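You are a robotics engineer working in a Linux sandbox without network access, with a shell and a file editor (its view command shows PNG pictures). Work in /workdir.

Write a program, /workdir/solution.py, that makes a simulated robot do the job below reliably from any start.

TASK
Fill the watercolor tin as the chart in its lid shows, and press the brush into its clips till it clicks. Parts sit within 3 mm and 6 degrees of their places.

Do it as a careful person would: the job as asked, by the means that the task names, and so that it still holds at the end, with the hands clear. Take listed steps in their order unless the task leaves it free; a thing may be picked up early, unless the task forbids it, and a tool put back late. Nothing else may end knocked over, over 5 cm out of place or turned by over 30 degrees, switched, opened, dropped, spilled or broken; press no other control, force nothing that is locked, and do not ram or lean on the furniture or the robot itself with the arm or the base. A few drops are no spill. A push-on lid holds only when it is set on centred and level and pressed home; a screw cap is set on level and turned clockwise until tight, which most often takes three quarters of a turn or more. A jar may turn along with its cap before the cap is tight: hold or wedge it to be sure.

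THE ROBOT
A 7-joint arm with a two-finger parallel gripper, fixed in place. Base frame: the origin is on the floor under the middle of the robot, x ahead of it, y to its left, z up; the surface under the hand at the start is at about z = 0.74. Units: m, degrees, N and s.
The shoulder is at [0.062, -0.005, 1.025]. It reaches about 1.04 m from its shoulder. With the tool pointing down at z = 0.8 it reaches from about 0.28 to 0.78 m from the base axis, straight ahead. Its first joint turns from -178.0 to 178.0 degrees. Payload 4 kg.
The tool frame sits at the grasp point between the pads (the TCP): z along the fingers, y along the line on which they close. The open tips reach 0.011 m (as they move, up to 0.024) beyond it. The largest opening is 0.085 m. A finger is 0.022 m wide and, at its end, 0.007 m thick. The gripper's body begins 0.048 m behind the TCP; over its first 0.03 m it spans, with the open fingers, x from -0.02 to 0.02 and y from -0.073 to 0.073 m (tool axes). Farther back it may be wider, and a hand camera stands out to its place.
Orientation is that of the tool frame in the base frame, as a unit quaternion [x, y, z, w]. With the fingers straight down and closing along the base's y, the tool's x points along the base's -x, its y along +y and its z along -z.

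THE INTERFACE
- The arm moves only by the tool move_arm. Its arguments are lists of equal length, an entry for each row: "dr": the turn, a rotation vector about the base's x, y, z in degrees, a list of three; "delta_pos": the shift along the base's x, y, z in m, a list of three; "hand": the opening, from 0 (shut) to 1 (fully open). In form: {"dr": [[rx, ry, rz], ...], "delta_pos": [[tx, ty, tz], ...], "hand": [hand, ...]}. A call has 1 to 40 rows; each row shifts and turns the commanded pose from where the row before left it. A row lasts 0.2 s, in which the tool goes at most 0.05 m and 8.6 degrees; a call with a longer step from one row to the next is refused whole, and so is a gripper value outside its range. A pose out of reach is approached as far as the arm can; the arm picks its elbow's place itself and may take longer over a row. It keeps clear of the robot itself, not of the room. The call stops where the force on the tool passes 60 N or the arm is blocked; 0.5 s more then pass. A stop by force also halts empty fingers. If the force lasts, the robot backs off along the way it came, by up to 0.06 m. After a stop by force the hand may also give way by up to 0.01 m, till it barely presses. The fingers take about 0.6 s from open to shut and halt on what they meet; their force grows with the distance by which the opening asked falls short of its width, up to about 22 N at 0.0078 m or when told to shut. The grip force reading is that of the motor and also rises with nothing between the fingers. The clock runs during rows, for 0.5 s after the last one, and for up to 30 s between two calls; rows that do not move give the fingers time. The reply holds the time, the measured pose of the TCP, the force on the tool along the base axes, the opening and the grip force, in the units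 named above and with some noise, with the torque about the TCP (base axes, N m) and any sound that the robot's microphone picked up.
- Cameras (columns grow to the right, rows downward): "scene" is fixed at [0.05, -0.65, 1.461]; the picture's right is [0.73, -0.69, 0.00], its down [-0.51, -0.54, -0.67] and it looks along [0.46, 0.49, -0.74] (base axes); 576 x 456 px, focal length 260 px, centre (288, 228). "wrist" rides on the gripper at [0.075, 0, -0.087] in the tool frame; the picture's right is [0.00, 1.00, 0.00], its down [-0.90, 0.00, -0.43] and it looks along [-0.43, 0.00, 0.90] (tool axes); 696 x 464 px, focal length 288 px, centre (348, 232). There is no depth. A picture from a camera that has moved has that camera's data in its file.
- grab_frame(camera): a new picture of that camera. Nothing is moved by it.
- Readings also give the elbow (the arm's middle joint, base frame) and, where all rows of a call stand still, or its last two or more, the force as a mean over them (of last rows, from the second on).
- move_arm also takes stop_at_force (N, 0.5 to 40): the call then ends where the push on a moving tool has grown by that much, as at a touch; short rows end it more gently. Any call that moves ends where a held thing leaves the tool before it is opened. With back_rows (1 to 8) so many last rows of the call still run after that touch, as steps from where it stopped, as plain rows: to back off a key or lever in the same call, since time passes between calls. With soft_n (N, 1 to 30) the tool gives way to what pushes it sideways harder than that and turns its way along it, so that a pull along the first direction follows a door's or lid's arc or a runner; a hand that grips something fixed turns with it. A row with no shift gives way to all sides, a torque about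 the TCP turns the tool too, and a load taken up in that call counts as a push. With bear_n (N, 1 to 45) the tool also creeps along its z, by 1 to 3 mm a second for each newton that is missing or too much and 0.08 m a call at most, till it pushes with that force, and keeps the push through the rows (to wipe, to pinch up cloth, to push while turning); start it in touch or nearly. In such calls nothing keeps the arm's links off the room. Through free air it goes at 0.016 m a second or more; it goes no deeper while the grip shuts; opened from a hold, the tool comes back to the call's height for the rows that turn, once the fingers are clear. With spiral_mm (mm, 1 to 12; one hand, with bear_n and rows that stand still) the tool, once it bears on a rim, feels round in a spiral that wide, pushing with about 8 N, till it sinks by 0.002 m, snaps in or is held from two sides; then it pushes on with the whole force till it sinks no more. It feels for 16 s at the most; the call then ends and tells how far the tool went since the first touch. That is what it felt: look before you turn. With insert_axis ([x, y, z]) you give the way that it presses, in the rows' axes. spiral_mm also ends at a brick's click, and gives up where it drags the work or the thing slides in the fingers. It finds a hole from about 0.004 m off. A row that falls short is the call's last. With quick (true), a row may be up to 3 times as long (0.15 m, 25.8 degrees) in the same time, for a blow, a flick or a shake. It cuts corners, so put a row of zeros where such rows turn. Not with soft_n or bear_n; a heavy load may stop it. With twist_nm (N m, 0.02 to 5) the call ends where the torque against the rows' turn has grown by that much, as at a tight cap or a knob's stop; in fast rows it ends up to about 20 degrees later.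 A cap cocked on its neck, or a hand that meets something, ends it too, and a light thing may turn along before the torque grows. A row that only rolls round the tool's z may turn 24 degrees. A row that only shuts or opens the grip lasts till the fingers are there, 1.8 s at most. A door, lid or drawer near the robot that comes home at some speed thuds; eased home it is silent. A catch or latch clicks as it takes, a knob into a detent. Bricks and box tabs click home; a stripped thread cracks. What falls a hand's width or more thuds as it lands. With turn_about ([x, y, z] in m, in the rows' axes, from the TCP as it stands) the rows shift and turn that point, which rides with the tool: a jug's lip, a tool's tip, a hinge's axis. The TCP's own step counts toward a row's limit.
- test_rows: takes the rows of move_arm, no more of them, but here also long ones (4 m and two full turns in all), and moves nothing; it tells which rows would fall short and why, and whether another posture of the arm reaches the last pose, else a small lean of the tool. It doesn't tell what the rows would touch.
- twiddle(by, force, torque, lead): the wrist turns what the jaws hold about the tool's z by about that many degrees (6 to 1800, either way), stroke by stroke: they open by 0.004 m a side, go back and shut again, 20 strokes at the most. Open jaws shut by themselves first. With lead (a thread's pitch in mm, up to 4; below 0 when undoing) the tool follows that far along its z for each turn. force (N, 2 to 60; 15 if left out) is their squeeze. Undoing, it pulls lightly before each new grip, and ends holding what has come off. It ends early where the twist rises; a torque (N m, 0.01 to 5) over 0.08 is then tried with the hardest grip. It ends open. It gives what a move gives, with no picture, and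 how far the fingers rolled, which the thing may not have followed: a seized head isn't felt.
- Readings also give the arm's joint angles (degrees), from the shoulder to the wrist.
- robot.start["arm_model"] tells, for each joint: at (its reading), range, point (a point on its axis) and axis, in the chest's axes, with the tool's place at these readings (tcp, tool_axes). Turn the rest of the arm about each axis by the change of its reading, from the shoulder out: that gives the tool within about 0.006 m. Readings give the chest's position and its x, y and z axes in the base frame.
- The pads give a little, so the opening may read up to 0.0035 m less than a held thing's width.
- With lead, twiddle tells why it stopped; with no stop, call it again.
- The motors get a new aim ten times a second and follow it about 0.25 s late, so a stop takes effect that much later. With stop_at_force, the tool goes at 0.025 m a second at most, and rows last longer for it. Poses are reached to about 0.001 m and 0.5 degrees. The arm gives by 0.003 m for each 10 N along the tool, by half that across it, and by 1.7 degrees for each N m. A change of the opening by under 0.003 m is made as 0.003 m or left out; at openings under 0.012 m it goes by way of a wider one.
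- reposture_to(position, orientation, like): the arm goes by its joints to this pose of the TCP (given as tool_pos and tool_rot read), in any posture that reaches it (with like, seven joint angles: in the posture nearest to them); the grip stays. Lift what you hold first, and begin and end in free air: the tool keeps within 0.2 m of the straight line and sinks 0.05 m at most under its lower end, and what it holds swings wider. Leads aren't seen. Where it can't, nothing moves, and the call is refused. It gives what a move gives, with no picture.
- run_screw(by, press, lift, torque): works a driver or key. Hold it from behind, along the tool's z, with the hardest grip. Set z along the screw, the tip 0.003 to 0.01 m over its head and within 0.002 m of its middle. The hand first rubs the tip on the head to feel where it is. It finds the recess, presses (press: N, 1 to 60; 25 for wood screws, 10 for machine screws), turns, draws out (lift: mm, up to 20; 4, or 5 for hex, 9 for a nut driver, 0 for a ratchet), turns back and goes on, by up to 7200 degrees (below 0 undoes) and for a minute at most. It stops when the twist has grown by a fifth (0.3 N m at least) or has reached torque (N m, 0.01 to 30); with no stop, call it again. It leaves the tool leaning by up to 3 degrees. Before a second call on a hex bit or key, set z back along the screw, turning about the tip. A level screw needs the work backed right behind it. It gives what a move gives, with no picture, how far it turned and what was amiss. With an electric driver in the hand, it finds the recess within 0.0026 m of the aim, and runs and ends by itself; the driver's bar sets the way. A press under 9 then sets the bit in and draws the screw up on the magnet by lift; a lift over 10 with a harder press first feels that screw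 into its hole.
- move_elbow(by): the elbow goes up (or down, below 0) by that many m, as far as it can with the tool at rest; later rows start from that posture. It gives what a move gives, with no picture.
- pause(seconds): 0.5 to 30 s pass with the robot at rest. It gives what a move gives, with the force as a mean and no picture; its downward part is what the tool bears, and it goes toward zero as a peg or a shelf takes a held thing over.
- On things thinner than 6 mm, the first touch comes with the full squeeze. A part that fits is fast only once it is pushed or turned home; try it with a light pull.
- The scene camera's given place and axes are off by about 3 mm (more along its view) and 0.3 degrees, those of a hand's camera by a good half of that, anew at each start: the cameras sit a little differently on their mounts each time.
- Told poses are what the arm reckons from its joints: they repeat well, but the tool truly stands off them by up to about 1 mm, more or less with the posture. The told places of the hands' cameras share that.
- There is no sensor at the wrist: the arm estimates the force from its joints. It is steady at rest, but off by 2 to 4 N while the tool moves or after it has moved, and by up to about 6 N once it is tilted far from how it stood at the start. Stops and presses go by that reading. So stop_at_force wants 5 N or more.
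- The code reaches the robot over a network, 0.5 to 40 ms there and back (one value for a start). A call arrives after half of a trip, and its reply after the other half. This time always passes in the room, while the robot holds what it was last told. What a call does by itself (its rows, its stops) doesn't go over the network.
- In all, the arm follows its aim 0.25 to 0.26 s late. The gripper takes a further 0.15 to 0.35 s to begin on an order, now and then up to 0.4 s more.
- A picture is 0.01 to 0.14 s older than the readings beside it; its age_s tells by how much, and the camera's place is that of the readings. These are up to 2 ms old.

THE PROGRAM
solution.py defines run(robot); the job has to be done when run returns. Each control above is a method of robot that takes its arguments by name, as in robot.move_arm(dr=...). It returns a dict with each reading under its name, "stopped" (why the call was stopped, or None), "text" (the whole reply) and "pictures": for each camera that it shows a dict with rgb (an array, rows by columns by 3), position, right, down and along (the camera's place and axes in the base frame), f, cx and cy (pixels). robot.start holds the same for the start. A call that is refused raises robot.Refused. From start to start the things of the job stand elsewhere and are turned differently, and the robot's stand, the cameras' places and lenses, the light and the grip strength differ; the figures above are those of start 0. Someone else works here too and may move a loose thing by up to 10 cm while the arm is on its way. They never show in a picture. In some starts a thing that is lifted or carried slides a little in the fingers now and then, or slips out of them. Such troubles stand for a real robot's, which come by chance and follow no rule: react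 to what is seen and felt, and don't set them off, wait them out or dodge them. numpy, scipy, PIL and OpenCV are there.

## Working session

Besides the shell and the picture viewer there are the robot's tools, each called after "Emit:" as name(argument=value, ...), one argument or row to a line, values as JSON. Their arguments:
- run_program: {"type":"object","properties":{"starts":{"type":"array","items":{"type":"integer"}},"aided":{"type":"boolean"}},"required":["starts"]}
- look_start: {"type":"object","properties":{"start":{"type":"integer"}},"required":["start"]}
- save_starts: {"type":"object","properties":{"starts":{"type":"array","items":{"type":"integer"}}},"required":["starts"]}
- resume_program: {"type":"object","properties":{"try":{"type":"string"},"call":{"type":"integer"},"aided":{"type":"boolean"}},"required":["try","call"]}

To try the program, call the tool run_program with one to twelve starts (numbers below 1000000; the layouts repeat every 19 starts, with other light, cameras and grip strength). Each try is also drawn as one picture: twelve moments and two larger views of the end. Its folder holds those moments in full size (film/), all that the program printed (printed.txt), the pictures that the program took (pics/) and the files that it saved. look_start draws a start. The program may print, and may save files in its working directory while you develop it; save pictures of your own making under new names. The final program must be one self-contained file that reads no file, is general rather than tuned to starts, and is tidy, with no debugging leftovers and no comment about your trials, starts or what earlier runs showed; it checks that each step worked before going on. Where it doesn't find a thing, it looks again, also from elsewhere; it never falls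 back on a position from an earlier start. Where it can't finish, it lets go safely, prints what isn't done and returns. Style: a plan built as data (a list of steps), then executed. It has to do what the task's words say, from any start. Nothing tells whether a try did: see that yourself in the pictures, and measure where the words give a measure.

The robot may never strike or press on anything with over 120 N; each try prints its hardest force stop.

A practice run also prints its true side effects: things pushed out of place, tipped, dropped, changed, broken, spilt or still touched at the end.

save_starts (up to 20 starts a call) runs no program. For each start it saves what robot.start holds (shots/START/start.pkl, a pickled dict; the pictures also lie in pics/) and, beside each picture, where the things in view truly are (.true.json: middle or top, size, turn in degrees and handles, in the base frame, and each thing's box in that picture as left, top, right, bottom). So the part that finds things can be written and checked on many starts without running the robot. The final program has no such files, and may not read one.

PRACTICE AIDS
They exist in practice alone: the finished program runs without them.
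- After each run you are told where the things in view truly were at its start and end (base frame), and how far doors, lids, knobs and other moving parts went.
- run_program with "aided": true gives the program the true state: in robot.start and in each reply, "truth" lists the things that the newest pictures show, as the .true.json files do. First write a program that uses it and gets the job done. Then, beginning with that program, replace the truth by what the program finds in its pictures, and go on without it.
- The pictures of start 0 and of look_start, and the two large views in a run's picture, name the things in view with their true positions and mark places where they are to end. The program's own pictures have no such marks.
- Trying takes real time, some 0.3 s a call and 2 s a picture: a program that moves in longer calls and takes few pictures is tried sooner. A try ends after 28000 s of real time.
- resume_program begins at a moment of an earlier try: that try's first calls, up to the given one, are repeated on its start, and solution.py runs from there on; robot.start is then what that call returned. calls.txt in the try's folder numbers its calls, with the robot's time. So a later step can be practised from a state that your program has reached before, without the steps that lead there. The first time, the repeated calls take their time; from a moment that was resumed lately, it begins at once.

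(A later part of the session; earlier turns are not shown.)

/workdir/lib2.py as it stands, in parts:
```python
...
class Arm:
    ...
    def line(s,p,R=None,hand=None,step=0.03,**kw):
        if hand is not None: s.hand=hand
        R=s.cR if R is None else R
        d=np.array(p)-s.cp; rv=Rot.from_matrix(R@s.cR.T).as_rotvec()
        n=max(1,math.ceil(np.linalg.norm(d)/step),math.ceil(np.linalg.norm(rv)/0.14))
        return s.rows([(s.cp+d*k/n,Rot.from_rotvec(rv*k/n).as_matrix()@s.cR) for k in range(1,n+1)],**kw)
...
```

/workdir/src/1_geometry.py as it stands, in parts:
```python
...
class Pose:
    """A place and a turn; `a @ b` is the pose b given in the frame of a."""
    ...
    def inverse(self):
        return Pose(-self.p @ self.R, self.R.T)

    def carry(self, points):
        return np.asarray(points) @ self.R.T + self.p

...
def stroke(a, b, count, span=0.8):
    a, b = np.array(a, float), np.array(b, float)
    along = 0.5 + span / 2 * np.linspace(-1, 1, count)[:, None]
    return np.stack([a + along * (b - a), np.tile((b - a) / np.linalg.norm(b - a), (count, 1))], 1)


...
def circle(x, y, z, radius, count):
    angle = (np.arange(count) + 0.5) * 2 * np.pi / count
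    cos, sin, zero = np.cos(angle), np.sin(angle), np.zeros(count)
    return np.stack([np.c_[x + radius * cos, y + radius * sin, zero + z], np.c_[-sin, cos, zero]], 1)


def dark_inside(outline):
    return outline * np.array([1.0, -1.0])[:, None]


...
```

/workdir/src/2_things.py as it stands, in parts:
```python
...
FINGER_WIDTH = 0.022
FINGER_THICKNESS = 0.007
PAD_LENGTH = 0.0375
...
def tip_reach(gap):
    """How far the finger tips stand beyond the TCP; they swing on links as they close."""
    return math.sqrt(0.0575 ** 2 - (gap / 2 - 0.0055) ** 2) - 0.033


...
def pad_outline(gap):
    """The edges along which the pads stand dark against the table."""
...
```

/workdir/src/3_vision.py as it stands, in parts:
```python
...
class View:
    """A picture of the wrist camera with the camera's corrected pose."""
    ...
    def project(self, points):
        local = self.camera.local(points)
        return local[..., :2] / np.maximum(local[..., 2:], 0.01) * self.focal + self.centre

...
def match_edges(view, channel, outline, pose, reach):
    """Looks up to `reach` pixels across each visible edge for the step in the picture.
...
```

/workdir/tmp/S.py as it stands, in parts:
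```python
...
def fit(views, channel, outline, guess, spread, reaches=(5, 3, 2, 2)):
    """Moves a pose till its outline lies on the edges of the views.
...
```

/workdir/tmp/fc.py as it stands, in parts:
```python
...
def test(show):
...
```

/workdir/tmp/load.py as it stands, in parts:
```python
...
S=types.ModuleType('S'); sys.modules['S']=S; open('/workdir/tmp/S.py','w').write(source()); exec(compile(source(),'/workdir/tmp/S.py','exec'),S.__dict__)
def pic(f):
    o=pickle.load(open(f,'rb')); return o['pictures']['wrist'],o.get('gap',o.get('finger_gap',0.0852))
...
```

```bash
cd /workdir; cat src/2_things.py; cat src/3_vision.py
```

```text
# ---------------------------------------------------------------- the hand

FULL_OPENING = 0.085
FINGER_WIDTH = 0.022
FINGER_THICKNESS = 0.007
PAD_LENGTH = 0.0375
CAMERA_MOUNT = Pose((0.0753, 0.0, -0.0882), np.array(
    [[0.0, -0.9026, -0.4304], [1.0, 0.0, 0.0], [0.0, -0.4304, 0.9026]]))


def tip_reach(gap):
    """How far the finger tips stand beyond the TCP; they swing on links as they close."""
    return math.sqrt(0.0575 ** 2 - (gap / 2 - 0.0055) ** 2) - 0.033


def hand_blocks(gap):
    """The pads, fingers, links and body as blocks: x from, to, y from, to, z from, to."""
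    half, tip = gap / 2, tip_reach(gap)
    side = [(-0.011, 0.011, half, half + FINGER_THICKNESS, tip - PAD_LENGTH, tip),
            (-0.008, 0.008, half + 0.005, half + 0.014, tip - 0.045, tip - 0.018),
            (-0.015, 0.015, half + 0.003, half + 0.030, tip - 0.062, tip - 0.042),
            (-0.018, 0.018, 0.012, half + 0.032, -0.070, tip - 0.050)]
    mirrored = [(x0, x1, -y1, -y0, z0, z1) for x0, x1, y0, y1, z0, z1 in side]
    return side + mirrored + [(-0.020, 0.020, -0.073, 0.073, -0.078, -0.052)]


def pad_outline(gap):
    """The edges along which the pads stand dark against the table."""
    tip, edge = tip_reach(gap), FINGER_WIDTH / 2
    inner, outer, root = gap / 2 + PI, gap / 2 + FINGER_THICKNESS, tip - PAD_LENGTH + PR
    right = np.concatenate([
        stroke((edge, outer, tip - PT), (edge, inner, tip - PT), 8, 0.5),
        stroke((edge, inner, tip - PA), (-edge, inner, tip - PA), 10, 0.55),
        stroke((-edge + PB, inner, tip), (-edge + PB, inner, root), 16, 0.75),
        stroke((-edge, inner, root), (-edge, inner + 0.004, root), 4, 0.5)])
    return dark_inside(np.concatenate([right, dark_inside(right * (1, -1, 1))]))
PI=PR=PT=PA=PB=0.0


# ---------------------------------------------------------------- the things of the job
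# The tin's x runs along the rows toward the cup, its y toward the hinge. Each part's
# frame lies as the tin's when the part is in its place; the jaws close along its y.

TRAY_Z, FLOOR_Z, CHART_Z, CLIP_Z = 0.0123, 0.005, 0.004, 0.012
TRAY_SIZE = (0.2817, 0.1394)
TIN_SIZE = (0.286, 0.144)
LID_Y = 0.146
COLUMNS_X = [-0.118 + 0.035 * k for k in range(6)]
ROW_Y, END_X, BRUSH_X = 0.041, 0.111, -0.0303
SWATCH_SIZE = (0.0279, 0.034)
SWATCHES = [(x, y) for y in (0.1839, 0.1183) for x in COLUMNS_X]
HANDLE = (-0.090, 0.0525)


def pan_outline(view, pose):
    return np.concatenate([rectangle(0, 0, 0.015, 0.026, 0.038, 10),
                           dark_inside(rectangle(0, 0, 0.015, 0.023, 0.035, 10))])


def cup_outline(view, pose):
    return np.concatenate([circle(0, 0, 0.018, 0.018, 40),
                           dark_inside(circle(0, 0, 0.018, 0.015, 40))])


def sponge_outline(view, pose):
    bevel = 0.0007
    faces = [grid((-x, x), (-y, y), (0.009 - z, 0.009 + z))
             for x, y, z in np.array([0.018, 0.015, 0.009]) - bevel * (1 - np.eye(3))]
    return silhouette(np.concatenate(faces), view, pose)


def brush_outline(view, pose):
    rings = [circle(0, 0.005, x, radius, 16)[:, 0, ::-1][:, (0, 2, 1)] for x, radius in
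             ((HANDLE[0], 0.0025), (HANDLE[0] + 0.011, 0.005), (HANDLE[1], 0.005))]
    return silhouette(np.concatenate(rings), view, pose)


@dataclass(frozen=True)
class Kind:
    name: str
    size: tuple
    symmetry: float     # the turn after which it looks the same; 0 for a round thing
    squeeze: float      # how much less than its width the jaws are asked to open
    tips_at: float      # the height of the finger tips over its foot in a grip
    channel: str        # what sets it off in a picture
    outline: object


PAN = Kind("pan", (0.026, 0.038, 0.015), 180, 0.038, 0.0065, "white", pan_outline)
SPONGE = Kind("sponge", (0.036, 0.030, 0.018), 180, 0.005, 0.0075, "yellow", sponge_outline)
CUP = Kind("cup", (0.036, 0.036, 0.018), 0, 0.004, 0.0075, "white", cup_outline)
BRUSH = Kind("brush", (0.180, 0.010, 0.010), 360, 0.010, 0.0025, "red", brush_outline)


@dataclass
class Sighting:
    kind: Kind
    pose: Pose
    quality: float = 1.0
    colour: np.ndarray = None

    @property
    def box(self):
        return Box(self.pose, self.kind.size)


def tin_outline(view, pose):
    wells = [rectangle(x, y, TRAY_Z, 0.029, 0.041, 4) for x in COLUMNS_X for y in (ROW_Y, -ROW_Y)]
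    wells += [rectangle(END_X, -ROW_Y, TRAY_Z, 0.039, 0.033, 4), circle(END_X, ROW_Y, TRAY_Z, 0.0196, 16)]
    swatches = [rectangle(x, y, CHART_Z, *SWATCH_SIZE, 3) for x, y in SWATCHES]
    return np.concatenate([rectangle(0, 0, TRAY_Z, *TRAY_SIZE, 40, 0.95),
                           dark_inside(np.concatenate(wells + swatches))])


def tin_box(tin):
    """The tin with its open lid."""
    return Box(tin @ Pose((0, LID_Y / 2, 0)), (TIN_SIZE[0], TIN_SIZE[1] + LID_Y, TRAY_Z))


# ---------------------------------------------------------------- pictures

class View:
    """A picture of the wrist camera with the camera's corrected pose."""

    def __init__(self, picture, gap, correction):
        axes = np.column_stack([picture["right"], picture["down"], picture["along"]])
        told = Pose(picture["position"], Rotation.from_matrix(axes).as_matrix())
        self.tool = told @ CAMERA_MOUNT.inverse()
        self.camera = told @ correction
        self.focal = picture["f"]
        self.centre = np.array([picture["cx"], picture["cy"]]) - 0.5
        self.gap = gap
        self.hidden = np.ones(picture["rgb"].shape[:2], np.uint8)
        self.hidden[2:-2, 2:-2] = 0
        for x0, x1, y0, y1, z0, z1 in hand_blocks(gap):
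            self.hide(self.tool.carry(grid((x0, x1), (y0, y1), (z0, z1))))
        self.rgb = self._balanced(np.asarray(picture["rgb"], np.float32))
        red, green, blue = cv2.split(cv2.GaussianBlur(self.rgb, (0, 0), 0.7))
        self.channels = {
            "white": np.log((np.minimum(np.minimum(red, green), blue) + (red + green + blue) / 3) / 2 + 0.25),
            "yellow": (np.minimum(red, green) - blue) / (red + 0.3),
            "red": (red - np.maximum(green, blue)) / (red + 0.3)}

    def _balanced(self, rgb):
        """Scales the colours so that the commonest grey of the picture reads 1."""
        samples = rgb[::4, ::4][self.hidden[::4, ::4] == 0]
        high, low = samples.max(axis=1), samples.min(axis=1)
        grey = samples[(low > 0.5 * high) & (high > 50)]
        return rgb / np.median(grey if len(grey) > 100 else samples + 1, axis=0)

    def hide(self, corners):
        hull = cv2.convexHull(np.round(self.project(corners)).astype(np.int32))
        cv2.fillConvexPoly(self.hidden, hull, 1)
        cv2.polylines(self.hidden, [hull], True, 1, 5)

    def project(self, points):
        local = self.camera.local(points)
        return local[..., :2] / np.maximum(local[..., 2:], 0.01) * self.focal + self.centre

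    def sees(self, points):
        return sample(self.hidden, self.project(points), order=0, outside=1) == 0

    def colour(self, points):
        pixels = self.project(points)
        return np.median([sample(self.rgb[..., k], pixels) for k in range(3)], axis=1)

    def from_above(self, image, plane, size, pitch):
        """The image laid out on a plane (column along x, row along y), and where it is seen."""
        camera = self.camera
        lens = np.array([[self.focal, 0, self.centre[0]], [0, self.focal, self.centre[1]], [0, 0, 1]])
        corner = plane.carry([-(size[0] - 1) / 2 * pitch, -(size[1] - 1) / 2 * pitch, 0])
        mapping = lens @ camera.R.T @ np.column_stack([plane.R[:, :2] * pitch, corner - camera.p])
        laid = cv2.warpPerspective(image, mapping, size, flags=cv2.INTER_LINEAR | cv2.WARP_INVERSE_MAP)
        seen = cv2.warpPerspective(1 - self.hidden, mapping, size,
                                   flags=cv2.INTER_NEAREST | cv2.WARP_INVERSE_MAP)
        ahead = np.add.outer(mapping[2, 1] * np.arange(size[1]), mapping[2, 0] * np.arange(size[0]))
        return laid, (seen > 0) & (ahead + mapping[2, 2] > 0.03)

    def ground(self, z):
        """A level square around what the picture shows: its middle and its size in mm."""
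        height = self.camera.p[2] - z
        ray = self.camera.R @ (0.0, -0.2, 1.0)
        middle = self.camera.p + ray * height / max(-ray[2], 0.5)
        return flat(middle[0], middle[1], z), int(min(0.8, 2.6 * height) / MM)


def sample(image, pixels, order=1, outside=0):
    return map_coordinates(image, [pixels[..., 1], pixels[..., 0]], order=order,
                           cval=outside, prefilter=False)


def on_plane(plane, size, pitch, column, row):
    return plane.carry([(column - (size[0] - 1) / 2) * pitch, (row - (size[1] - 1) / 2) * pitch, 0])


# ---------------------------------------------------------------- fitting outlines

def match_edges(view, channel, outline, pose, reach):
    """Looks up to `reach` pixels across each visible edge for the step in the picture.

    Gives the edges' points, their normals in the picture, the pixels found and which were found.
    """
    points = pose.carry(outline[:, 0])
    pixels = view.project(points)
    along = view.project(points + 1e-4 * outline[:, 1] @ pose.R.T) - pixels
    along /= np.linalg.norm(along, axis=1, keepdims=True) + 1e-12
    across = np.c_[along[:, 1], -along[:, 0]]
    steps = np.arange(-reach - 0.75, reach + 0.76, 0.25)
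    probes = pixels[:, None] + steps[:, None] * across[:, None]
    visible = sample(view.hidden, probes[:, ::4], order=0, outside=1).max(axis=1, initial=0) == 0
    probes, along, across, pixels = probes[visible], along[visible], across[visible], pixels[visible]
    profile = np.mean([sample(view.channels[channel], probes + k * along[:, None], order=3)
                       for k in (-1.5, 0.0, 1.5)], axis=0)
    slope = profile[:, 4:] - profile[:, :-4]
    before, here, after = slope[:, :-2], slope[:, 1:-1], slope[:, 2:]
    peaks = (here > before) & (here >= after) & (here > 0.02)
    offsets = steps[3:-3] + 0.125 * (after - before) / np.maximum(2 * here - before - after, 1e-9)
    score = np.where(peaks, np.sqrt(np.abs(here)) * np.exp(-(steps[3:-3] / reach) ** 2), 0)
    offset = np.take_along_axis(offsets, score.argmax(axis=1)[:, None], axis=1)
    return outline[visible, 0], across, pixels + offset * across, peaks.any(axis=1)


def fit(views, channel, outline, guess, spread, reaches=(5, 3, 2, 2)):
    """Moves a pose till its outline lies on the edges of the views.

    `spread` tells how far the guess may be off along its own axes: three lengths in mm and
    three angles. Gives the pose and the share of the visible outline that was found.
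    """
    stiffness = 1 / np.r_[np.multiply(spread[:3], MM), np.radians(spread[3:])] ** 2
    change, pose, misses = np.zeros(6), guess, np.empty(0)
    for reach in reaches:
        matches = [match_edges(view, channel, outline(view, pose), pose, reach) for view in views]
        for _ in range(4):
            normal, pull, misses = np.diag(stiffness), -stiffness * change, []
            for view, (points, across, pixels, found) in zip(views, matches):
                world = pose.carry(points)
                local = view.camera.local(world)
                miss = np.where(found, ((pixels - view.project(world)) * across).sum(axis=1), np.inf)
                slant = -(across * local[:, :2]).sum(axis=1) / local[:, 2]
                shift = np.c_[across, slant] @ view.camera.R.T @ guess.R * view.focal / local[:, 2:]
                slopes = np.c_[shift, np.cross((world - pose.p) @ guess.R, shift)]
                weight = 1 / (1 + (miss / (0.3 * reach)) ** 2)
                normal = normal + slopes.T @ (slopes * weight[:, None])
                pull = pull + slopes.T @ (weight * np.where(found, miss, 0))
                misses.append(miss)
            change += np.linalg.solve(normal, pull)
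            pose = guess @ Pose(change[:3], Rotation.from_rotvec(change[3:]).as_matrix())
        misses = np.concatenate(misses)
    return pose, float(np.mean(np.abs(misses) < 0.9)) if len(misses) >= 16 else 0.0
```

```bash
cd /workdir; cat tmp/load.py; cat tmp/fc.py; cat lib2.py; cat tmp/mm.py
```

```text
import glob,pickle,json,numpy as np,cv2
def source(): return ''.join(open(f).read() for f in sorted(glob.glob('/workdir/src/[0-9]*.py')))
import sys,types
S=types.ModuleType('S'); sys.modules['S']=S; open('/workdir/tmp/S.py','w').write(source()); exec(compile(source(),'/workdir/tmp/S.py','exec'),S.__dict__)
def pic(f):
    o=pickle.load(open(f,'rb')); return o['pictures']['wrist'],o.get('gap',o.get('finger_gap',0.0852))
def truth(st):
    d={}
    for cam in ['scene','wrist']:
        for x in json.load(open(f'/workdir/shots/{st}/pics/000_{cam}.true.json'))['things']: d[x['name']]=x
    return d
from load import *
g,X=pickle.load(open('/workdir/tmp/ba.pkl','rb'))
def cal(pics,gap):
    vs=[S.View(p,gap,S.Pose()) for p in pics]
    v=vs[0]; v.hidden[:]=0; v.channels['white']=np.median([w.channels['white'] for w in vs],0) 
    pose,q=S.fit([v],'white',lambda *a:S.pad_outline(gap),v.tool,(3,3,3,.25,.25,.25),(9,6,4,2,2))
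    corr=v.camera.inverse()@v.tool@pose.inverse()@v.camera
    m=S.match_edges(v,'white',S.pad_outline(gap),pose,2)
    r=np.where(m[3],((m[2]-v.project(pose.carry(m[0])))*m[1]).sum(1),np.nan).reshape(2,-1)
    return corr,q,[np.nanmedian(r[:,a:b]) for a,b in[(0,8),(8,18),(18,34),(34,38)]]
def test(show):
    D=[];Rr=[]
    for r,x in X.items():
        st=int(r.split('start')[1]); gap=pic(f'/workdir/shots/{st}/start.pkl')[1]
        c,q,res=cal([pic(f)[0] for f in sorted(glob.glob('/workdir/'+r+'/sv*.pkl'))],gap)
        rv=S.Pose().turn_to(c)
        # effect at the finger tips
        P=np.array([0,0.03,0.12]); e=c.carry(P)-S.Pose(x[:3],S.Rotation.from_rotvec(x[3:6]).as_matrix()).carry(P)
        D.append(e*1000);Rr.append(res)
        if show: print(st,gap,np.round(c.p*1000,2),np.round(rv,2),'BA',np.round(x[:3]*1000,2),np.round(np.degrees(x[3:6]),2),'d',np.round(e*1000,2),round(q,2),np.round(res,2))
    return np.r_[np.mean(D,0)[1:],np.mean(Rr,0)],np.std(D,0)
S.PT=.002;S.PI=.0004
names=['PI','PR','PT','PA','PB']
for it in range(3):
    r0,_=test(0); J=[]
    for n in names:
        setattr(S,n,getattr(S,n)+2e-4); J.append((test(0)[0]-r0)/.2); setattr(S,n,getattr(S,n)-2e-4)
    J=np.array(J).T; d=-np.linalg.solve(J.T@J+.02*np.eye(5),J.T@r0)
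    for n,x in zip(names,d): setattr(S,n,getattr(S,n)+x/1000)
print({n:round(getattr(S,n)*1000,2) for n in names}); print(test(1))
import numpy as np, math, pickle
from scipy.spatial.transform import Rotation as Rot
CAM=np.array([0.075,0,-0.087])
def wrap(a): return (a+180)%360-180
def frame(yaw,tilt=0,roll=0):
    # tool x (camera side) toward yaw; tilt>0 swings the fingers toward the camera side
    return Rot.from_euler('ZYX',[yaw,-tilt,180+roll],degrees=True).as_matrix()
def angles(R):
    y,p,r=Rot.from_matrix(R).as_euler('ZYX',degrees=True)
    return y,-p,wrap(r-180)
class Arm:
    def __init__(s,robot):
        s.r=robot; s.last=robot.start; s.hand=min(1,robot.start['finger_gap']/0.085)
        s.upd(robot.start); s.cp=s.p.copy(); s.cR=s.R.copy()
        s.base=np.array([0.06,0,0])
    def upd(s,o):
        s.last=o; s.p=np.array(o['tool_pos']); s.R=Rot.from_quat(o['tool_rot']).as_matrix()
        return o
    def cyl(s,p,R):
        d=p-s.base; az=math.degrees(math.atan2(d[1],d[0])); y,t,r=angles(R)
        return np.array([math.hypot(d[0],d[1]),az,p[2],wrap(y-az),t,r])
    def uncyl(s,c):
        a=math.radians(c[1])
        return s.base+np.array([c[0]*math.cos(a),c[0]*math.sin(a),c[2]]),frame(c[1]+c[3],c[4],c[5])
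    def rows(s,poses,**kw):
        for k in range(0,len(poses),40):
            dr=[];dp=[]
            for p,R in poses[k:k+40]:
                dp.append((p-s.cp).tolist()); dr.append(Rot.from_matrix(R@s.cR.T).as_rotvec(degrees=True).tolist()); s.cp,s.cR=p,R
            o=s.upd(s.r.move_arm(dr=dr,delta_pos=dp,hand=[s.hand]*len(dr),**kw))
        e=s.p-s.cp; er=Rot.from_matrix(s.R@s.cR.T).as_rotvec(degrees=True)
        log('go',np.round(s.cp,4),np.round(s.cyl(s.cp,s.cR)[3:]),'err',np.round(e*1000,1),'rot',np.round(er,2),o['stopped'],o['joint angles'],o['force'],o['finger_gap'],o['t'])
        if o['stopped'] or np.linalg.norm(e)>0.004 or np.linalg.norm(er)>2: s.cp,s.cR=s.p.copy(),s.R.copy(); log(o['text'])
        return o
    def travel(s,p,R,hand=None):
        if hand is not None: s.hand=hand
        a=s.cyl(s.cp,s.cR); b=s.cyl(np.array(p,float),R)
        n=1
        while True:
            P=[s.uncyl(a+(b-a)*k/n) for k in range(n+1)]
            if all(np.linalg.norm(q[0]-w[0])<0.045 and Rot.from_matrix(q[1]@w[1].T).magnitude()<math.radians(8.3) for q,w in zip(P,P[1:])): break
            n+=1
        return s.rows(P[1:])
    def line(s,p,R=None,hand=None,step=0.03,**kw):
        if hand is not None: s.hand=hand
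        R=s.cR if R is None else R
        d=np.array(p)-s.cp; rv=Rot.from_matrix(R@s.cR.T).as_rotvec()
        n=max(1,math.ceil(np.linalg.norm(d)/step),math.ceil(np.linalg.norm(rv)/0.14))
        return s.rows([(s.cp+d*k/n,Rot.from_rotvec(rv*k/n).as_matrix()@s.cR) for k in range(1,n+1)],**kw)
    def cam_at(s,cp,yaw,tilt,roll=0):
        R=frame(yaw,tilt,roll); return s.travel(np.array(cp)-R@CAM,R)
    def pic(s,name,cam='wrist'):
        o=s.r.grab_frame(camera=cam)
        o['gap']=s.last['finger_gap']; o['read']={k:v for k,v in s.last.items() if k!='pictures'}; pickle.dump(o,open(f'{name}.pkl','wb'))
        return o
def log(*a):
    with open('log.txt','a') as f: print(*a,file=f)
def tip(g): return 0.011+math.sqrt(0.0575**2-(g/2-0.0055)**2)-0.044
import sys,pickle,numpy as np,cv2
from PIL import Image
out=sys.argv[1]; nc=int(sys.argv[2]); ims=[]
for f in sys.argv[3:]:
    im=(pickle.load(open(f,'rb'))['pictures'].popitem()[1]['rgb'] if f.endswith('pkl') else np.array(Image.open(f).convert('RGB'))).copy()
    cv2.putText(im,f.split('/')[-1][:9],(5,20),0,0.6,(0,255,0),2); ims.append(im)
H=max(i.shape[0] for i in ims);W=max(i.shape[1] for i in ims)
ims=[np.pad(i,((0,H-i.shape[0]),(0,W-i.shape[1]),(0,0))) for i in ims]
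while len(ims)%nc: ims.append(ims[0]*0)
Image.fromarray(np.vstack([np.hstack(ims[k:k+nc]) for k in range(0,len(ims),nc)])).save(out)
```

```bash
cd /workdir/tmp; cat >> load.py <<'EOF'
def canvas(v,k=2,mask=True):
    im=np.clip(v.rgb*150,0,255).astype(np.uint8)
    if mask:
        e=cv2.morphologyEx(v.hidden,cv2.MORPH_GRADIENT,np.ones((2,2)))>0; im[e]=(255,0,255)
    return cv2.resize(im,None,fx=k,fy=k,interpolation=cv2.INTER_CUBIC)
def draw(im,v,outline,pose,k=2,col=(0,255,0),ticks=True):
    P=pose.carry(outline[:,0]); px=v.project(P); al=v.project(P+1e-4*outline[:,1]@pose.R.T)-px; al/=np.linalg.norm(al,axis=1,keepdims=True)+1e-12
    ac=np.c_[al[:,1],-al[:,0]]
    for p,a in zip(px,ac):
        q=(p+.5)*k-.5
        if not np.all(np.abs(q)<5000): continue
        cv2.circle(im,tuple(np.round(q*16).astype(int)),12,col,-1,cv2.LINE_AA,4)
        if ticks: cv2.line(im,tuple(np.round(q*16).astype(int)),tuple(np.round((q+a*5)*16).astype(int)),col,1,cv2.LINE_AA,4)
def save(f,im):
    from PIL import Image; Image.fromarray(im).save(f)
def tpose(t,h):
    return None
EOF
cat > t1.py <<'EOF'
from load import *
p,gap=pic('/workdir/runs/006_start2/sv1.pkl'); print(gap)
S.PT=.002
v=S.View(p,gap,S.Pose()); im=canvas(v); draw(im,v,S.pad_outline(gap),v.tool); save('a.png',im)
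o=pickle.load(open('/workdir/runs/006_start2/sv1.pkl','rb')); print(o['truth'][:3])
EOF
python3 t1.py
```

```text
0.0851
[{'name': 'watercolor tin', 'centre': [0.597, 0.182, 0.75], 'size': [0.286, 0.144, 0.021], 'yaw': -87.0, 'tilt': 0, 'foot_top_z': [0.74, 0.761]}, {'name': 'yellow watercolor pan', 'centre': [0.49, 0.374, 0.747], 'size': [0.026, 0.038, 0.015], 'yaw': 49.0, 'tilt': 0, 'foot_top_z': [0.74, 0.755]}, {'name': 'pink watercolor pan', 'centre': [0.52, 0.445, 0.747], 'size': [0.026, 0.038, 0.015], 'yaw': -134.0, 'tilt': 0, 'foot_top_z': [0.74, 0.755]}]
```

View /workdir/tmp/a.png

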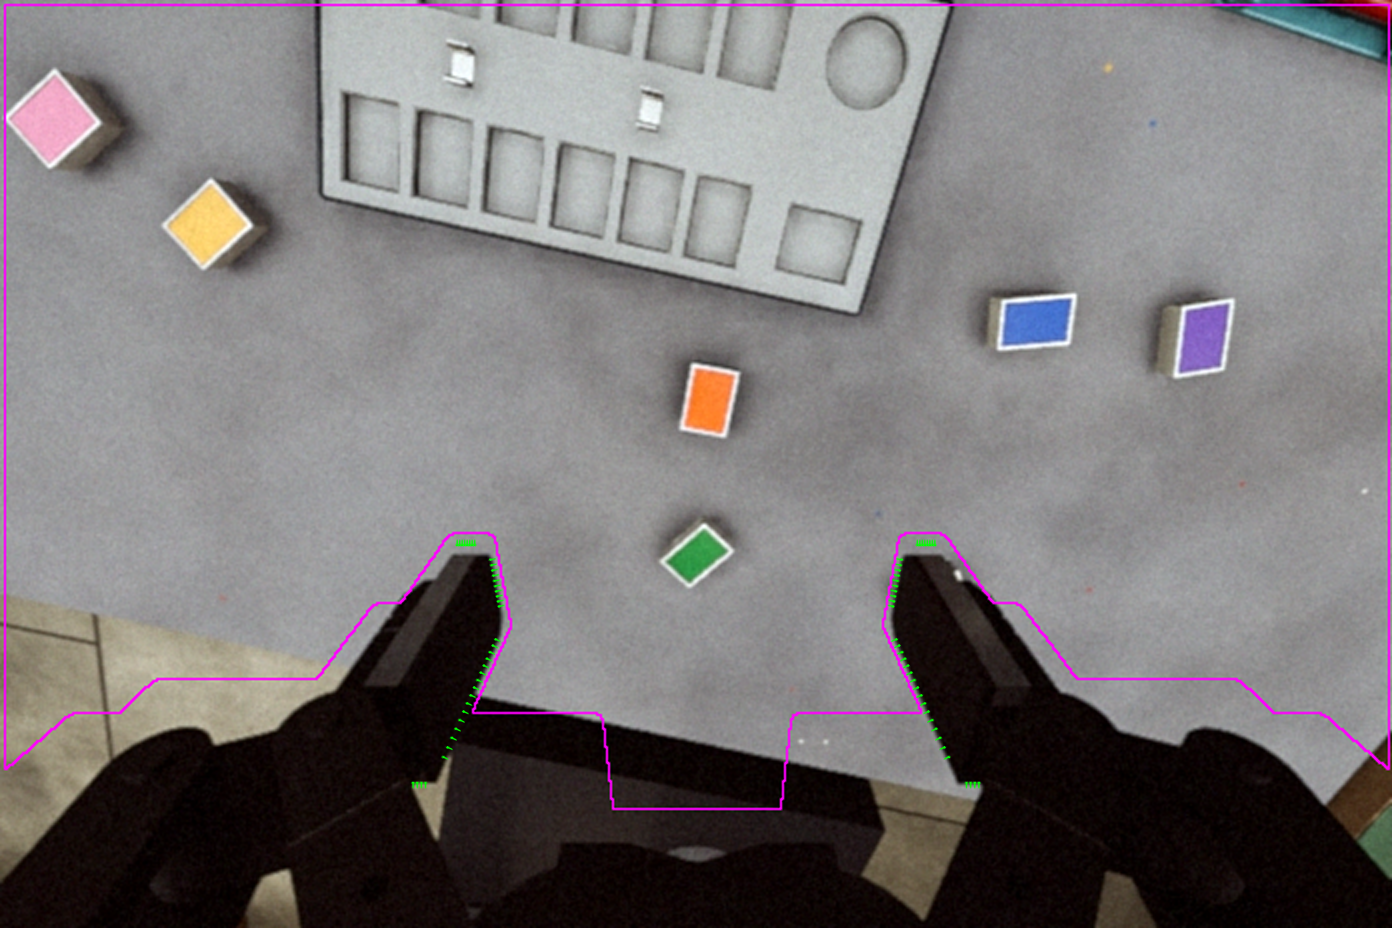

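```bash
cd /workdir; python3 - <<'EOF'
f='src/2_things.py'; s=open(f).read()
s=s.replace("return dark_inside(np.concatenate([right, dark_inside(right * (1, -1, 1))]))","return np.concatenate([right, dark_inside(right * (1, -1, 1))])")
open(f,'w').write(s)
EOF
cd tmp; sed -i 's/S.PT=.002;/S.PT=.004;/' fc.py; time python3 fc.py
```

```text
{'PI': np.float64(nan), 'PR': np.float64(nan), 'PT': np.float64(nan), 'PA': np.float64(nan), 'PB': np.float64(nan)}
0 0.0851 [0.   0.   0.01] [ 0.  0. -0.] BA [ 0.9  -0.22  1.82] [ 0.06 -0.23  0.47] d [-0.16  0.35 -1.85] 0.0 [nan nan nan nan]
1 0.0852 [0.   0.   0.01] [0. 0. 0.] BA [ 0.62 -0.86  2.89] [ 0.13  0.02 -0.08] d [-0.7   1.13 -2.96] 0.0 [nan nan nan nan]
12 0.0851 [0.   0.   0.01] [-0.  0.  0.] BA [0.34 0.1  0.8 ] [-0.05  0.07  0.02] d [-0.47 -0.21 -0.78] 0.0 [nan nan nan nan]
16 0.0851 [-0.    0.    0.01] [-0. -0.  0.] BA [-0.98 -1.71 -2.98] [-0.07 -0.17  0.06] d [1.36 1.57 3.01] 0.0 [nan nan nan nan]
2 0.0851 [-0.    0.    0.01] [ 0.  0. -0.] BA [ 0.08 -1.56 -2.19] [-0.07 -0.13 -0.17] d [0.1  1.41 2.22] 0.0 [nan nan nan nan]
4 0.0853 [0.   0.   0.01] [0. 0. 0.] BA [-0.51 -1.57  2.21] [-0.   -0.05  0.09] d [ 0.67  1.57 -2.21] 0.0 [nan nan nan nan]
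7 0.0852 [-0.    0.    0.01] [ 0.  0. -0.] BA [ 1.26  0.66 -1.2 ] [ 0.07  0.06 -0.3 ] d [-1.55 -0.52  1.16] 0.0 [nan nan nan nan]
9 0.0851 [0.   0.   0.01] [ 0. -0. -0.] BA [ 0.78 -0.69 -3.23] [-0.15 -0.14  0.09] d [-0.45  0.37  3.31] 0.0 [nan nan nan nan]
(array([0.7088129 , 0.23961789,        nan,        nan,        nan,
              nan]), array([0.82739008, 0.76970546, 2.3318462 ]))/workdir/tmp/fc.py:10: RuntimeWarning: All-NaN slice encountered
  return corr,q,[np.nanmedian(r[:,a:b]) for a,b in[(0,8),(8,18),(18,34),(34,38)]]
numpy/lib/_nanfunctions_impl.py:1214: RuntimeWarning: Mean of empty slice
  return np.nanmean(a, axis, out=out, keepdims=keepdims)

real	0m17.304s
user	0m14.185s
sys	0m3.194s
```

```bash
cd /workdir/tmp; cat > t1.py <<'EOF'
from load import *
S.PT=.004;S.PI=.0004
for st in (2,9):
  pics=[pic(f)[0] for f in sorted(glob.glob(f'/workdir/runs/006_start{st}/sv*.pkl'))]; gap=0.0851
  vs=[S.View(p,gap,S.Pose()) for p in pics]
  v=vs[0]; v.hidden[:]=0; v.channels['white']=np.median([w.channels['white'] for w in vs],0) 
  m=S.match_edges(v,'white',S.pad_outline(gap),v.tool,9)
  print(np.round(((m[2]-v.project(v.tool.carry(m[0])))*m[1]).sum(1),1),m[3])
  pose,q=S.fit([v],'white',lambda *a:S.pad_outline(gap),v.tool,(3,3,3,.25,.25,.25),(9,6,4,2,2)); print(q,(v.tool.inverse()@pose).p)
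w=v.channels['white']; im=cv2.resize(np.clip((w+1.4)*140,0,255).astype(np.uint8),None,fx=4,fy=4); im=cv2.cvtColor(im,cv2.COLOR_GRAY2RGB)
draw(im,v,S.pad_outline(gap),pose,4); save('a.png',im[1000:1700,650:2150])
EOF
python3 t1.py
```

```text
[ 3.687594e+05  4.800000e+00  4.700000e+00  4.700000e+00  4.700000e+00
  6.192963e+05  4.243090e+05  1.858048e+05  9.000000e+00  1.763649e+05
  2.578519e+05 -8.500000e+00  1.324996e+05 -9.000000e+00 -1.387742e+05
 -3.561728e+05 -1.090000e+01  2.004433e+05 -4.900000e+00 -7.500000e+00
  1.648891e+05  6.300000e+00  5.340790e+04 -8.900000e+00 -9.838270e+04
 -1.040000e+01 -7.900000e+00  4.578230e+04 -5.400000e+00  1.740670e+04
 -6.700000e+00 -9.800000e+00  1.325014e+05 -9.312080e+04 -7.600000e+00
 -8.500000e+00 -8.400000e+00 -6.700000e+00 -1.062050e+04  1.046884e+05
 -6.300000e+00 -6.300000e+00 -1.148522e+05 -9.600000e+00 -9.200000e+00
 -9.100000e+00  7.900000e+00 -9.529450e+04 -1.060000e+01  7.099500e+04
  4.007968e+05  6.396439e+05 -4.500000e+00  3.201164e+05  3.548560e+04
  3.700000e+00 -2.560966e+05 -8.500000e+00 -1.140000e+01 -3.649640e+04
 -4.800000e+00 -1.140000e+01 -8.800000e+00 -1.090000e+01 -2.340206e+05
  3.129266e+05  2.997111e+05  8.512690e+04  5.281000e+04 -8.700000e+00
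 -2.340000e+01 -6.132719e+05 -1.394000e+02 -8.600000e+00 -7.400000e+00
 -4.800000e+00] [False  True  True  True  True False False False  True False False False
 False False False False False False False False False  True False False
 False False False False False False False False False False  True  True
  True  True False False  True  True False False False False  True False
 False False False False False False False  True False False False False
 False False False False False False False False False False False False
 False  True  True  True]
0.02631578947368421 [-6.40129240e-05  3.22622005e-03 -1.62280444e-03]
[-9.5000000e+00 -9.1000000e+00 -8.6000000e+00  2.7000000e+00
  2.7000000e+00  2.7000000e+00  2.7000000e+00 -1.0700000e+01
  8.5000000e+00  9.7234100e+04  2.8396300e+04 -6.2000000e+00
 -2.5000000e+00 -7.8598010e+05 -6.3111230e+05 -8.4000000e+00
 -8.7000000e+00 -8.7000000e+00 -9.5000000e+00 -1.0200000e+01
 -1.0400000e+01 -9.4000000e+00 -8.0000000e+00 -6.4000000e+00
 -9.0000000e+00 -8.4294200e+04 -5.0000000e-01 -6.0643200e+04
  1.7890510e+05  4.4417900e+04 -1.1300000e+01 -9.2000000e+00
 -2.3103900e+04 -5.6000000e+00 -1.8000000e+00 -1.5000000e+00
 -1.0000000e+00  2.7000000e+00  2.3000000e+00  2.2000000e+00
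  2.1000000e+00  2.1000000e+00  2.1000000e+00  2.1000000e+00
 -9.0000000e+00 -8.9000000e+00 -9.4000000e+00 -5.6119230e+05
 -1.4714680e+05 -4.6520090e+05 -1.3619137e+06  1.4587150e+05
  1.3491012e+06 -8.6000000e+00 -8.5000000e+00 -7.2000000e+00
 -3.8000000e+00 -1.9171850e+06 -2.4836227e+06  2.4000000e+00
  2.5000000e+00 -7.8000000e+00 -7.5000000e+00 -8.6000000e+00
 -9.2000000e+00  3.8696800e+04 -2.9849230e+05 -9.0000000e+00
 -8.4000000e+00 -1.1829810e+05 -9.9000000e+00  1.0474000e+04
 -2.1825140e+05 -6.9000000e+00 -6.1000000e+00 -2.8000000e+00] [False False False  True  True  True  True False  True False False  True
 False False False False False  True False False False False  True  True
 False False  True False False False False False False False  True  True
  True  True  True  True  True  True  True  True False False False False
 False False False False False False False False  True False False  True
  True  True  True  True False False False False False False False False
 False  True  True  True]
0.17105263157894737 [-0.00131039 -0.00184234  0.00017123]
```

View /workdir/tmp/a.png

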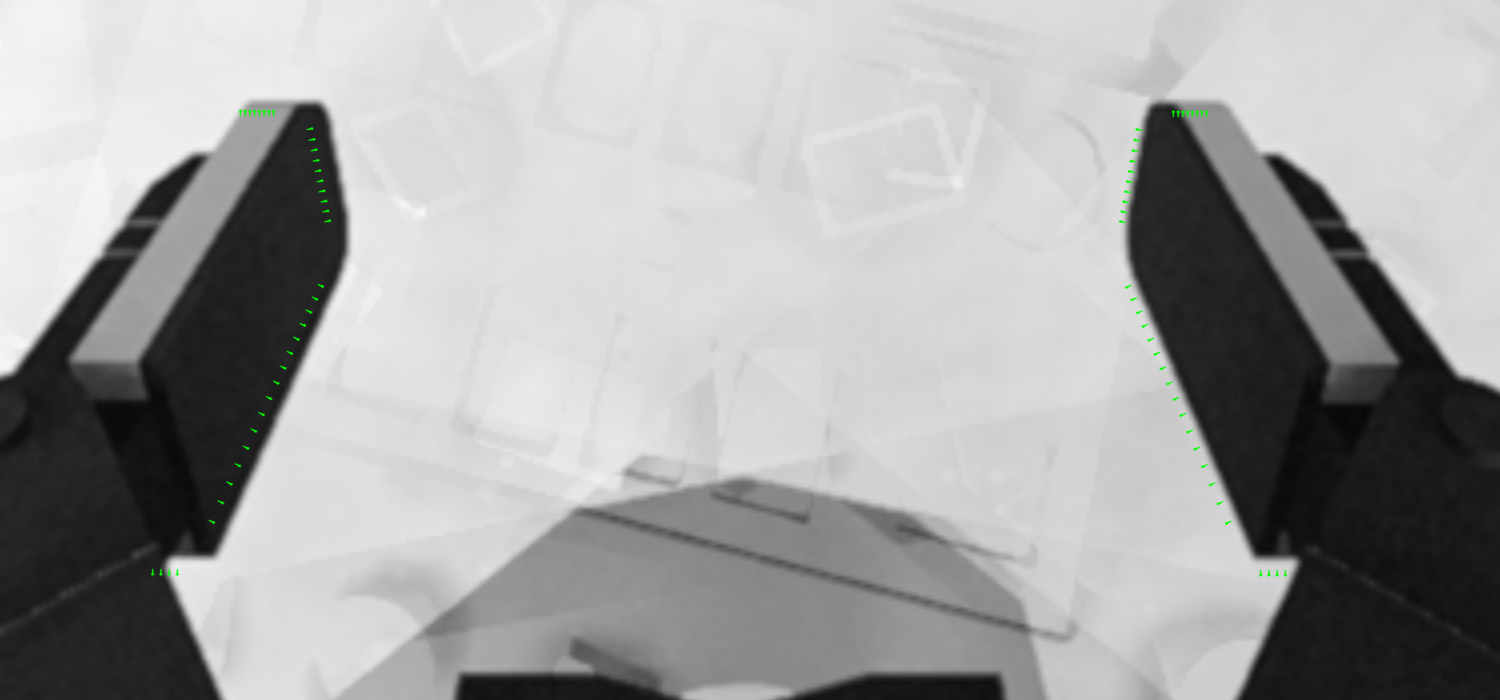

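```bash
cd /workdir; python3 - <<'EOF'
f='src/2_things.py'; s=open(f).read()
s=s.replace("return np.concatenate([right, dark_inside(right * (1, -1, 1))])","return dark_inside(np.concatenate([right, dark_inside(right * (1, -1, 1))]))")
open(f,'w').write(s)
EOF
cd tmp; cat > t1.py <<'EOF'
from load import *
np.set_printoptions(suppress=True,linewidth=200)
g,X=pickle.load(open('/workdir/tmp/ba.pkl','rb'))
S.PT=.002;S.PI=.0004
for r,x in X.items():
  pics=[pic(f)[0] for f in sorted(glob.glob(f'/workdir/{r}/sv*.pkl'))]; gap=0.0851
  vs=[S.View(p,gap,S.Pose(x[:3],S.Rotation.from_rotvec(x[3:6]).as_matrix())) for p in pics]
  v=vs[0]; v.hidden[:]=0; v.channels['white']=np.median([w.channels['white'] for w in vs],0) 
  m=S.match_edges(v,'white',S.pad_outline(gap),v.tool,9)
  e=np.where(m[3],((m[2]-v.project(v.tool.carry(m[0])))*m[1]).sum(1),np.nan).reshape(2,-1)
  print(r,[np.round(np.nanmedian(e[:,a:b],1),1).tolist() for a,b in[(0,8),(8,13),(13,18),(18,26),(26,34),(34,38)]])
EOF
python3 t1.py 2>&1 | grep -v Warn
```

```text
runs/004_start0 [[-2.8, -1.3], [-0.1, 0.6], [0.0, 0.5], [0.4, -0.1], [0.4, -0.1], [0.4, -0.8]]
runs/004_start1 [[-1.9, -2.2], [-0.1, 0.2], [-0.0, 0.2], [-0.3, -0.2], [-0.3, -0.1], [-1.2, -1.5]]
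runs/006_start12 [[-3.5, -3.0], [-0.9, -1.1], [-0.9, -1.2], [-0.1, -0.6], [0.0, -0.6], [2.2, 1.8]]
runs/006_start16 [[-2.9, -3.2], [-0.5, -0.3], [-0.5, -0.3], [-0.1, -0.0], [-0.1, 0.0], [0.9, 0.4]]
runs/006_start2 [[-1.7, -2.3], [-0.8, -0.7], [-0.8, -0.7], [-1.2, -0.6], [-1.3, -0.4], [-1.2, -0.3]]
runs/006_start4 [[-4.1, -3.8], [-1.3, -1.8], [-1.2, -1.8], [-0.0, -0.9], [0.1, -1.0], [2.9, 2.5]]
runs/006_start7 [[-3.9, -4.2], [-2.2, -1.0], [-2.2, -1.0], [-1.0, 0.5], [-1.2, 0.6], [3.7, 4.3]]
runs/006_start9 [[-3.2, -2.9], [-0.9, -1.3], [-0.9, -1.3], [0.1, -0.7], [0.2, -0.7], [2.4, 2.0]]
```

```bash
cd /workdir/tmp; sed -i 's/S.PT=.004;S.PI=.0004/S.PT=.0035;S.PI=.0005;S.PR=0.0/; s/np.mean(Rr,0)/np.nanmean(Rr,0)/' fc.py; time python3 fc.py 2>&1 | grep -v Warn
```

```text
{'PI': np.float64(0.64), 'PR': np.float64(-0.38), 'PT': np.float64(4.01), 'PA': np.float64(0.14), 'PB': np.float64(-0.29)}
0 0.0851 [ 0.04 -0.36  1.05] [-0.06  0.02  0.06] BA [ 0.9  -0.22  1.82] [ 0.06 -0.23  0.47] d [-0.12  0.13 -0.84] 1.0 [0.27 0.12 0.05 0.45]
1 0.0852 [ 0.78 -0.77  2.05] [ 0.03 -0.06 -0.05] BA [ 0.62 -0.86  2.89] [ 0.13  0.02 -0.08] d [-0.01  0.29 -0.9 ] 1.0 [-0.16 -0.04 -0.04 -0.17]
12 0.0851 [0.44 0.07 1.13] [-0.02  0.03 -0.07] BA [0.34 0.1  0.8 ] [-0.05  0.07  0.02] d [ 0.07 -0.09  0.34] 1.0 [-0.03  0.02 -0.01  0.04]
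16 0.0851 [-1.18 -1.63 -3.33] [ 0.01 -0.11  0.02] BA [-0.98 -1.71 -2.98] [-0.07 -0.17  0.06] d [-0.06 -0.09 -0.32] 1.0 [-0.19  0.03 -0.05 -0.14]
2 0.0851 [-0.17 -0.86 -2.08] [ 0.05 -0.01 -0.02] BA [ 0.08 -1.56 -2.19] [-0.07 -0.13 -0.17] d [-0.08  0.45  0.16] 1.0 [-0.2  -0.09 -0.06 -0.72]
4 0.0853 [-0.5  -1.78  2.6 ] [-0.   -0.02 -0.01] BA [-0.51 -1.57  2.21] [-0.   -0.05  0.09] d [ 0.14 -0.21  0.38] 1.0 [ 0.   -0.04 -0.03 -0.06]
7 0.0852 [ 1.23  0.02 -0.37] [-0.06 -0.02 -0.16] BA [ 1.26  0.66 -1.2 ] [ 0.07  0.06 -0.3 ] d [-0.27 -0.38  0.76] 1.0 [0.18 0.11 0.03 0.35]
9 0.0851 [ 0.59 -0.63 -2.82] [-0.07 -0.03 -0.04] BA [ 0.78 -0.69 -3.23] [-0.15 -0.14  0.09] d [ 0.09 -0.12  0.44] 1.0 [ 0.22 -0.    0.08  0.16]
(array([-0.00310246,  0.00243117,  0.01344501,  0.01248417, -0.00247152,
       -0.00937376]), array([0.12364739, 0.25440555, 0.57671512]))
real	0m17.599s
user	0m14.042s
sys	0m3.688s
```

```bash
cd /workdir; python3 - <<'EOF'
f='src/2_things.py'; s=open(f).read()
a=s.index('def pad_outline'); b=s.index('# ---------------------------------------------------------------- the things')
s=s[:a]+'''def pad_outline(gap):
    """The edges along which the pads stand dark against the table."""
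    tip, edge, rounding = tip_reach(gap), FINGER_WIDTH / 2, 0.004
    inner, outer, root = gap / 2 + 0.00064, gap / 2 + FINGER_THICKNESS, tip - PAD_LENGTH - 0.0004
    pad = np.concatenate([
        stroke((edge, inner, tip - rounding), (edge, outer, tip - rounding), 8, 0.5),
        stroke((-edge, inner, tip), (edge, inner, tip), 10, 0.55),
        stroke((-edge, inner, root), (-edge, inner, tip), 16, 0.75),
        stroke((-edge, inner + 0.004, root), (-edge, inner, root), 4, 0.5)])
    return np.concatenate([pad, dark_inside(pad * (1, -1, 1))])


'''+s[b:]
open(f,'w').write(s)
EOF
cd tmp; python3 - <<'EOF'
import re
s=open('fc.py').read()
s=s[:s.index('S.PT=')]+'print(test(1))\n'
open('fc.py','w').write(s)
EOF
python3 fc.py | tail -4; python3 mm.py a.png 3 ../runs/006_start{2,4,7}/sv{5,6}.pkl ../runs/006_start{9,12,16}/sv5.pkl
```

```text
7 0.0852 [ 1.27 -0.14 -0.5 ] [-0.09 -0.03 -0.14] BA [ 1.26  0.66 -1.2 ] [ 0.07  0.06 -0.3 ] d [-0.27 -0.48  0.61] 1.0 [ 0.37 -0.13  0.18  0.18]
9 0.0851 [ 0.59 -0.77 -2.97] [-0.09 -0.03 -0.04] BA [ 0.78 -0.69 -3.23] [-0.15 -0.14  0.09] d [ 0.1  -0.21  0.28] 1.0 [ 0.41 -0.23  0.23  0.07]
(array([-0.10182205, -0.15727649,  0.19898694, -0.23491216,  0.14048624,
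       -0.11944578]), array([0.12265485, 0.25447663, 0.5763822 ]))
```

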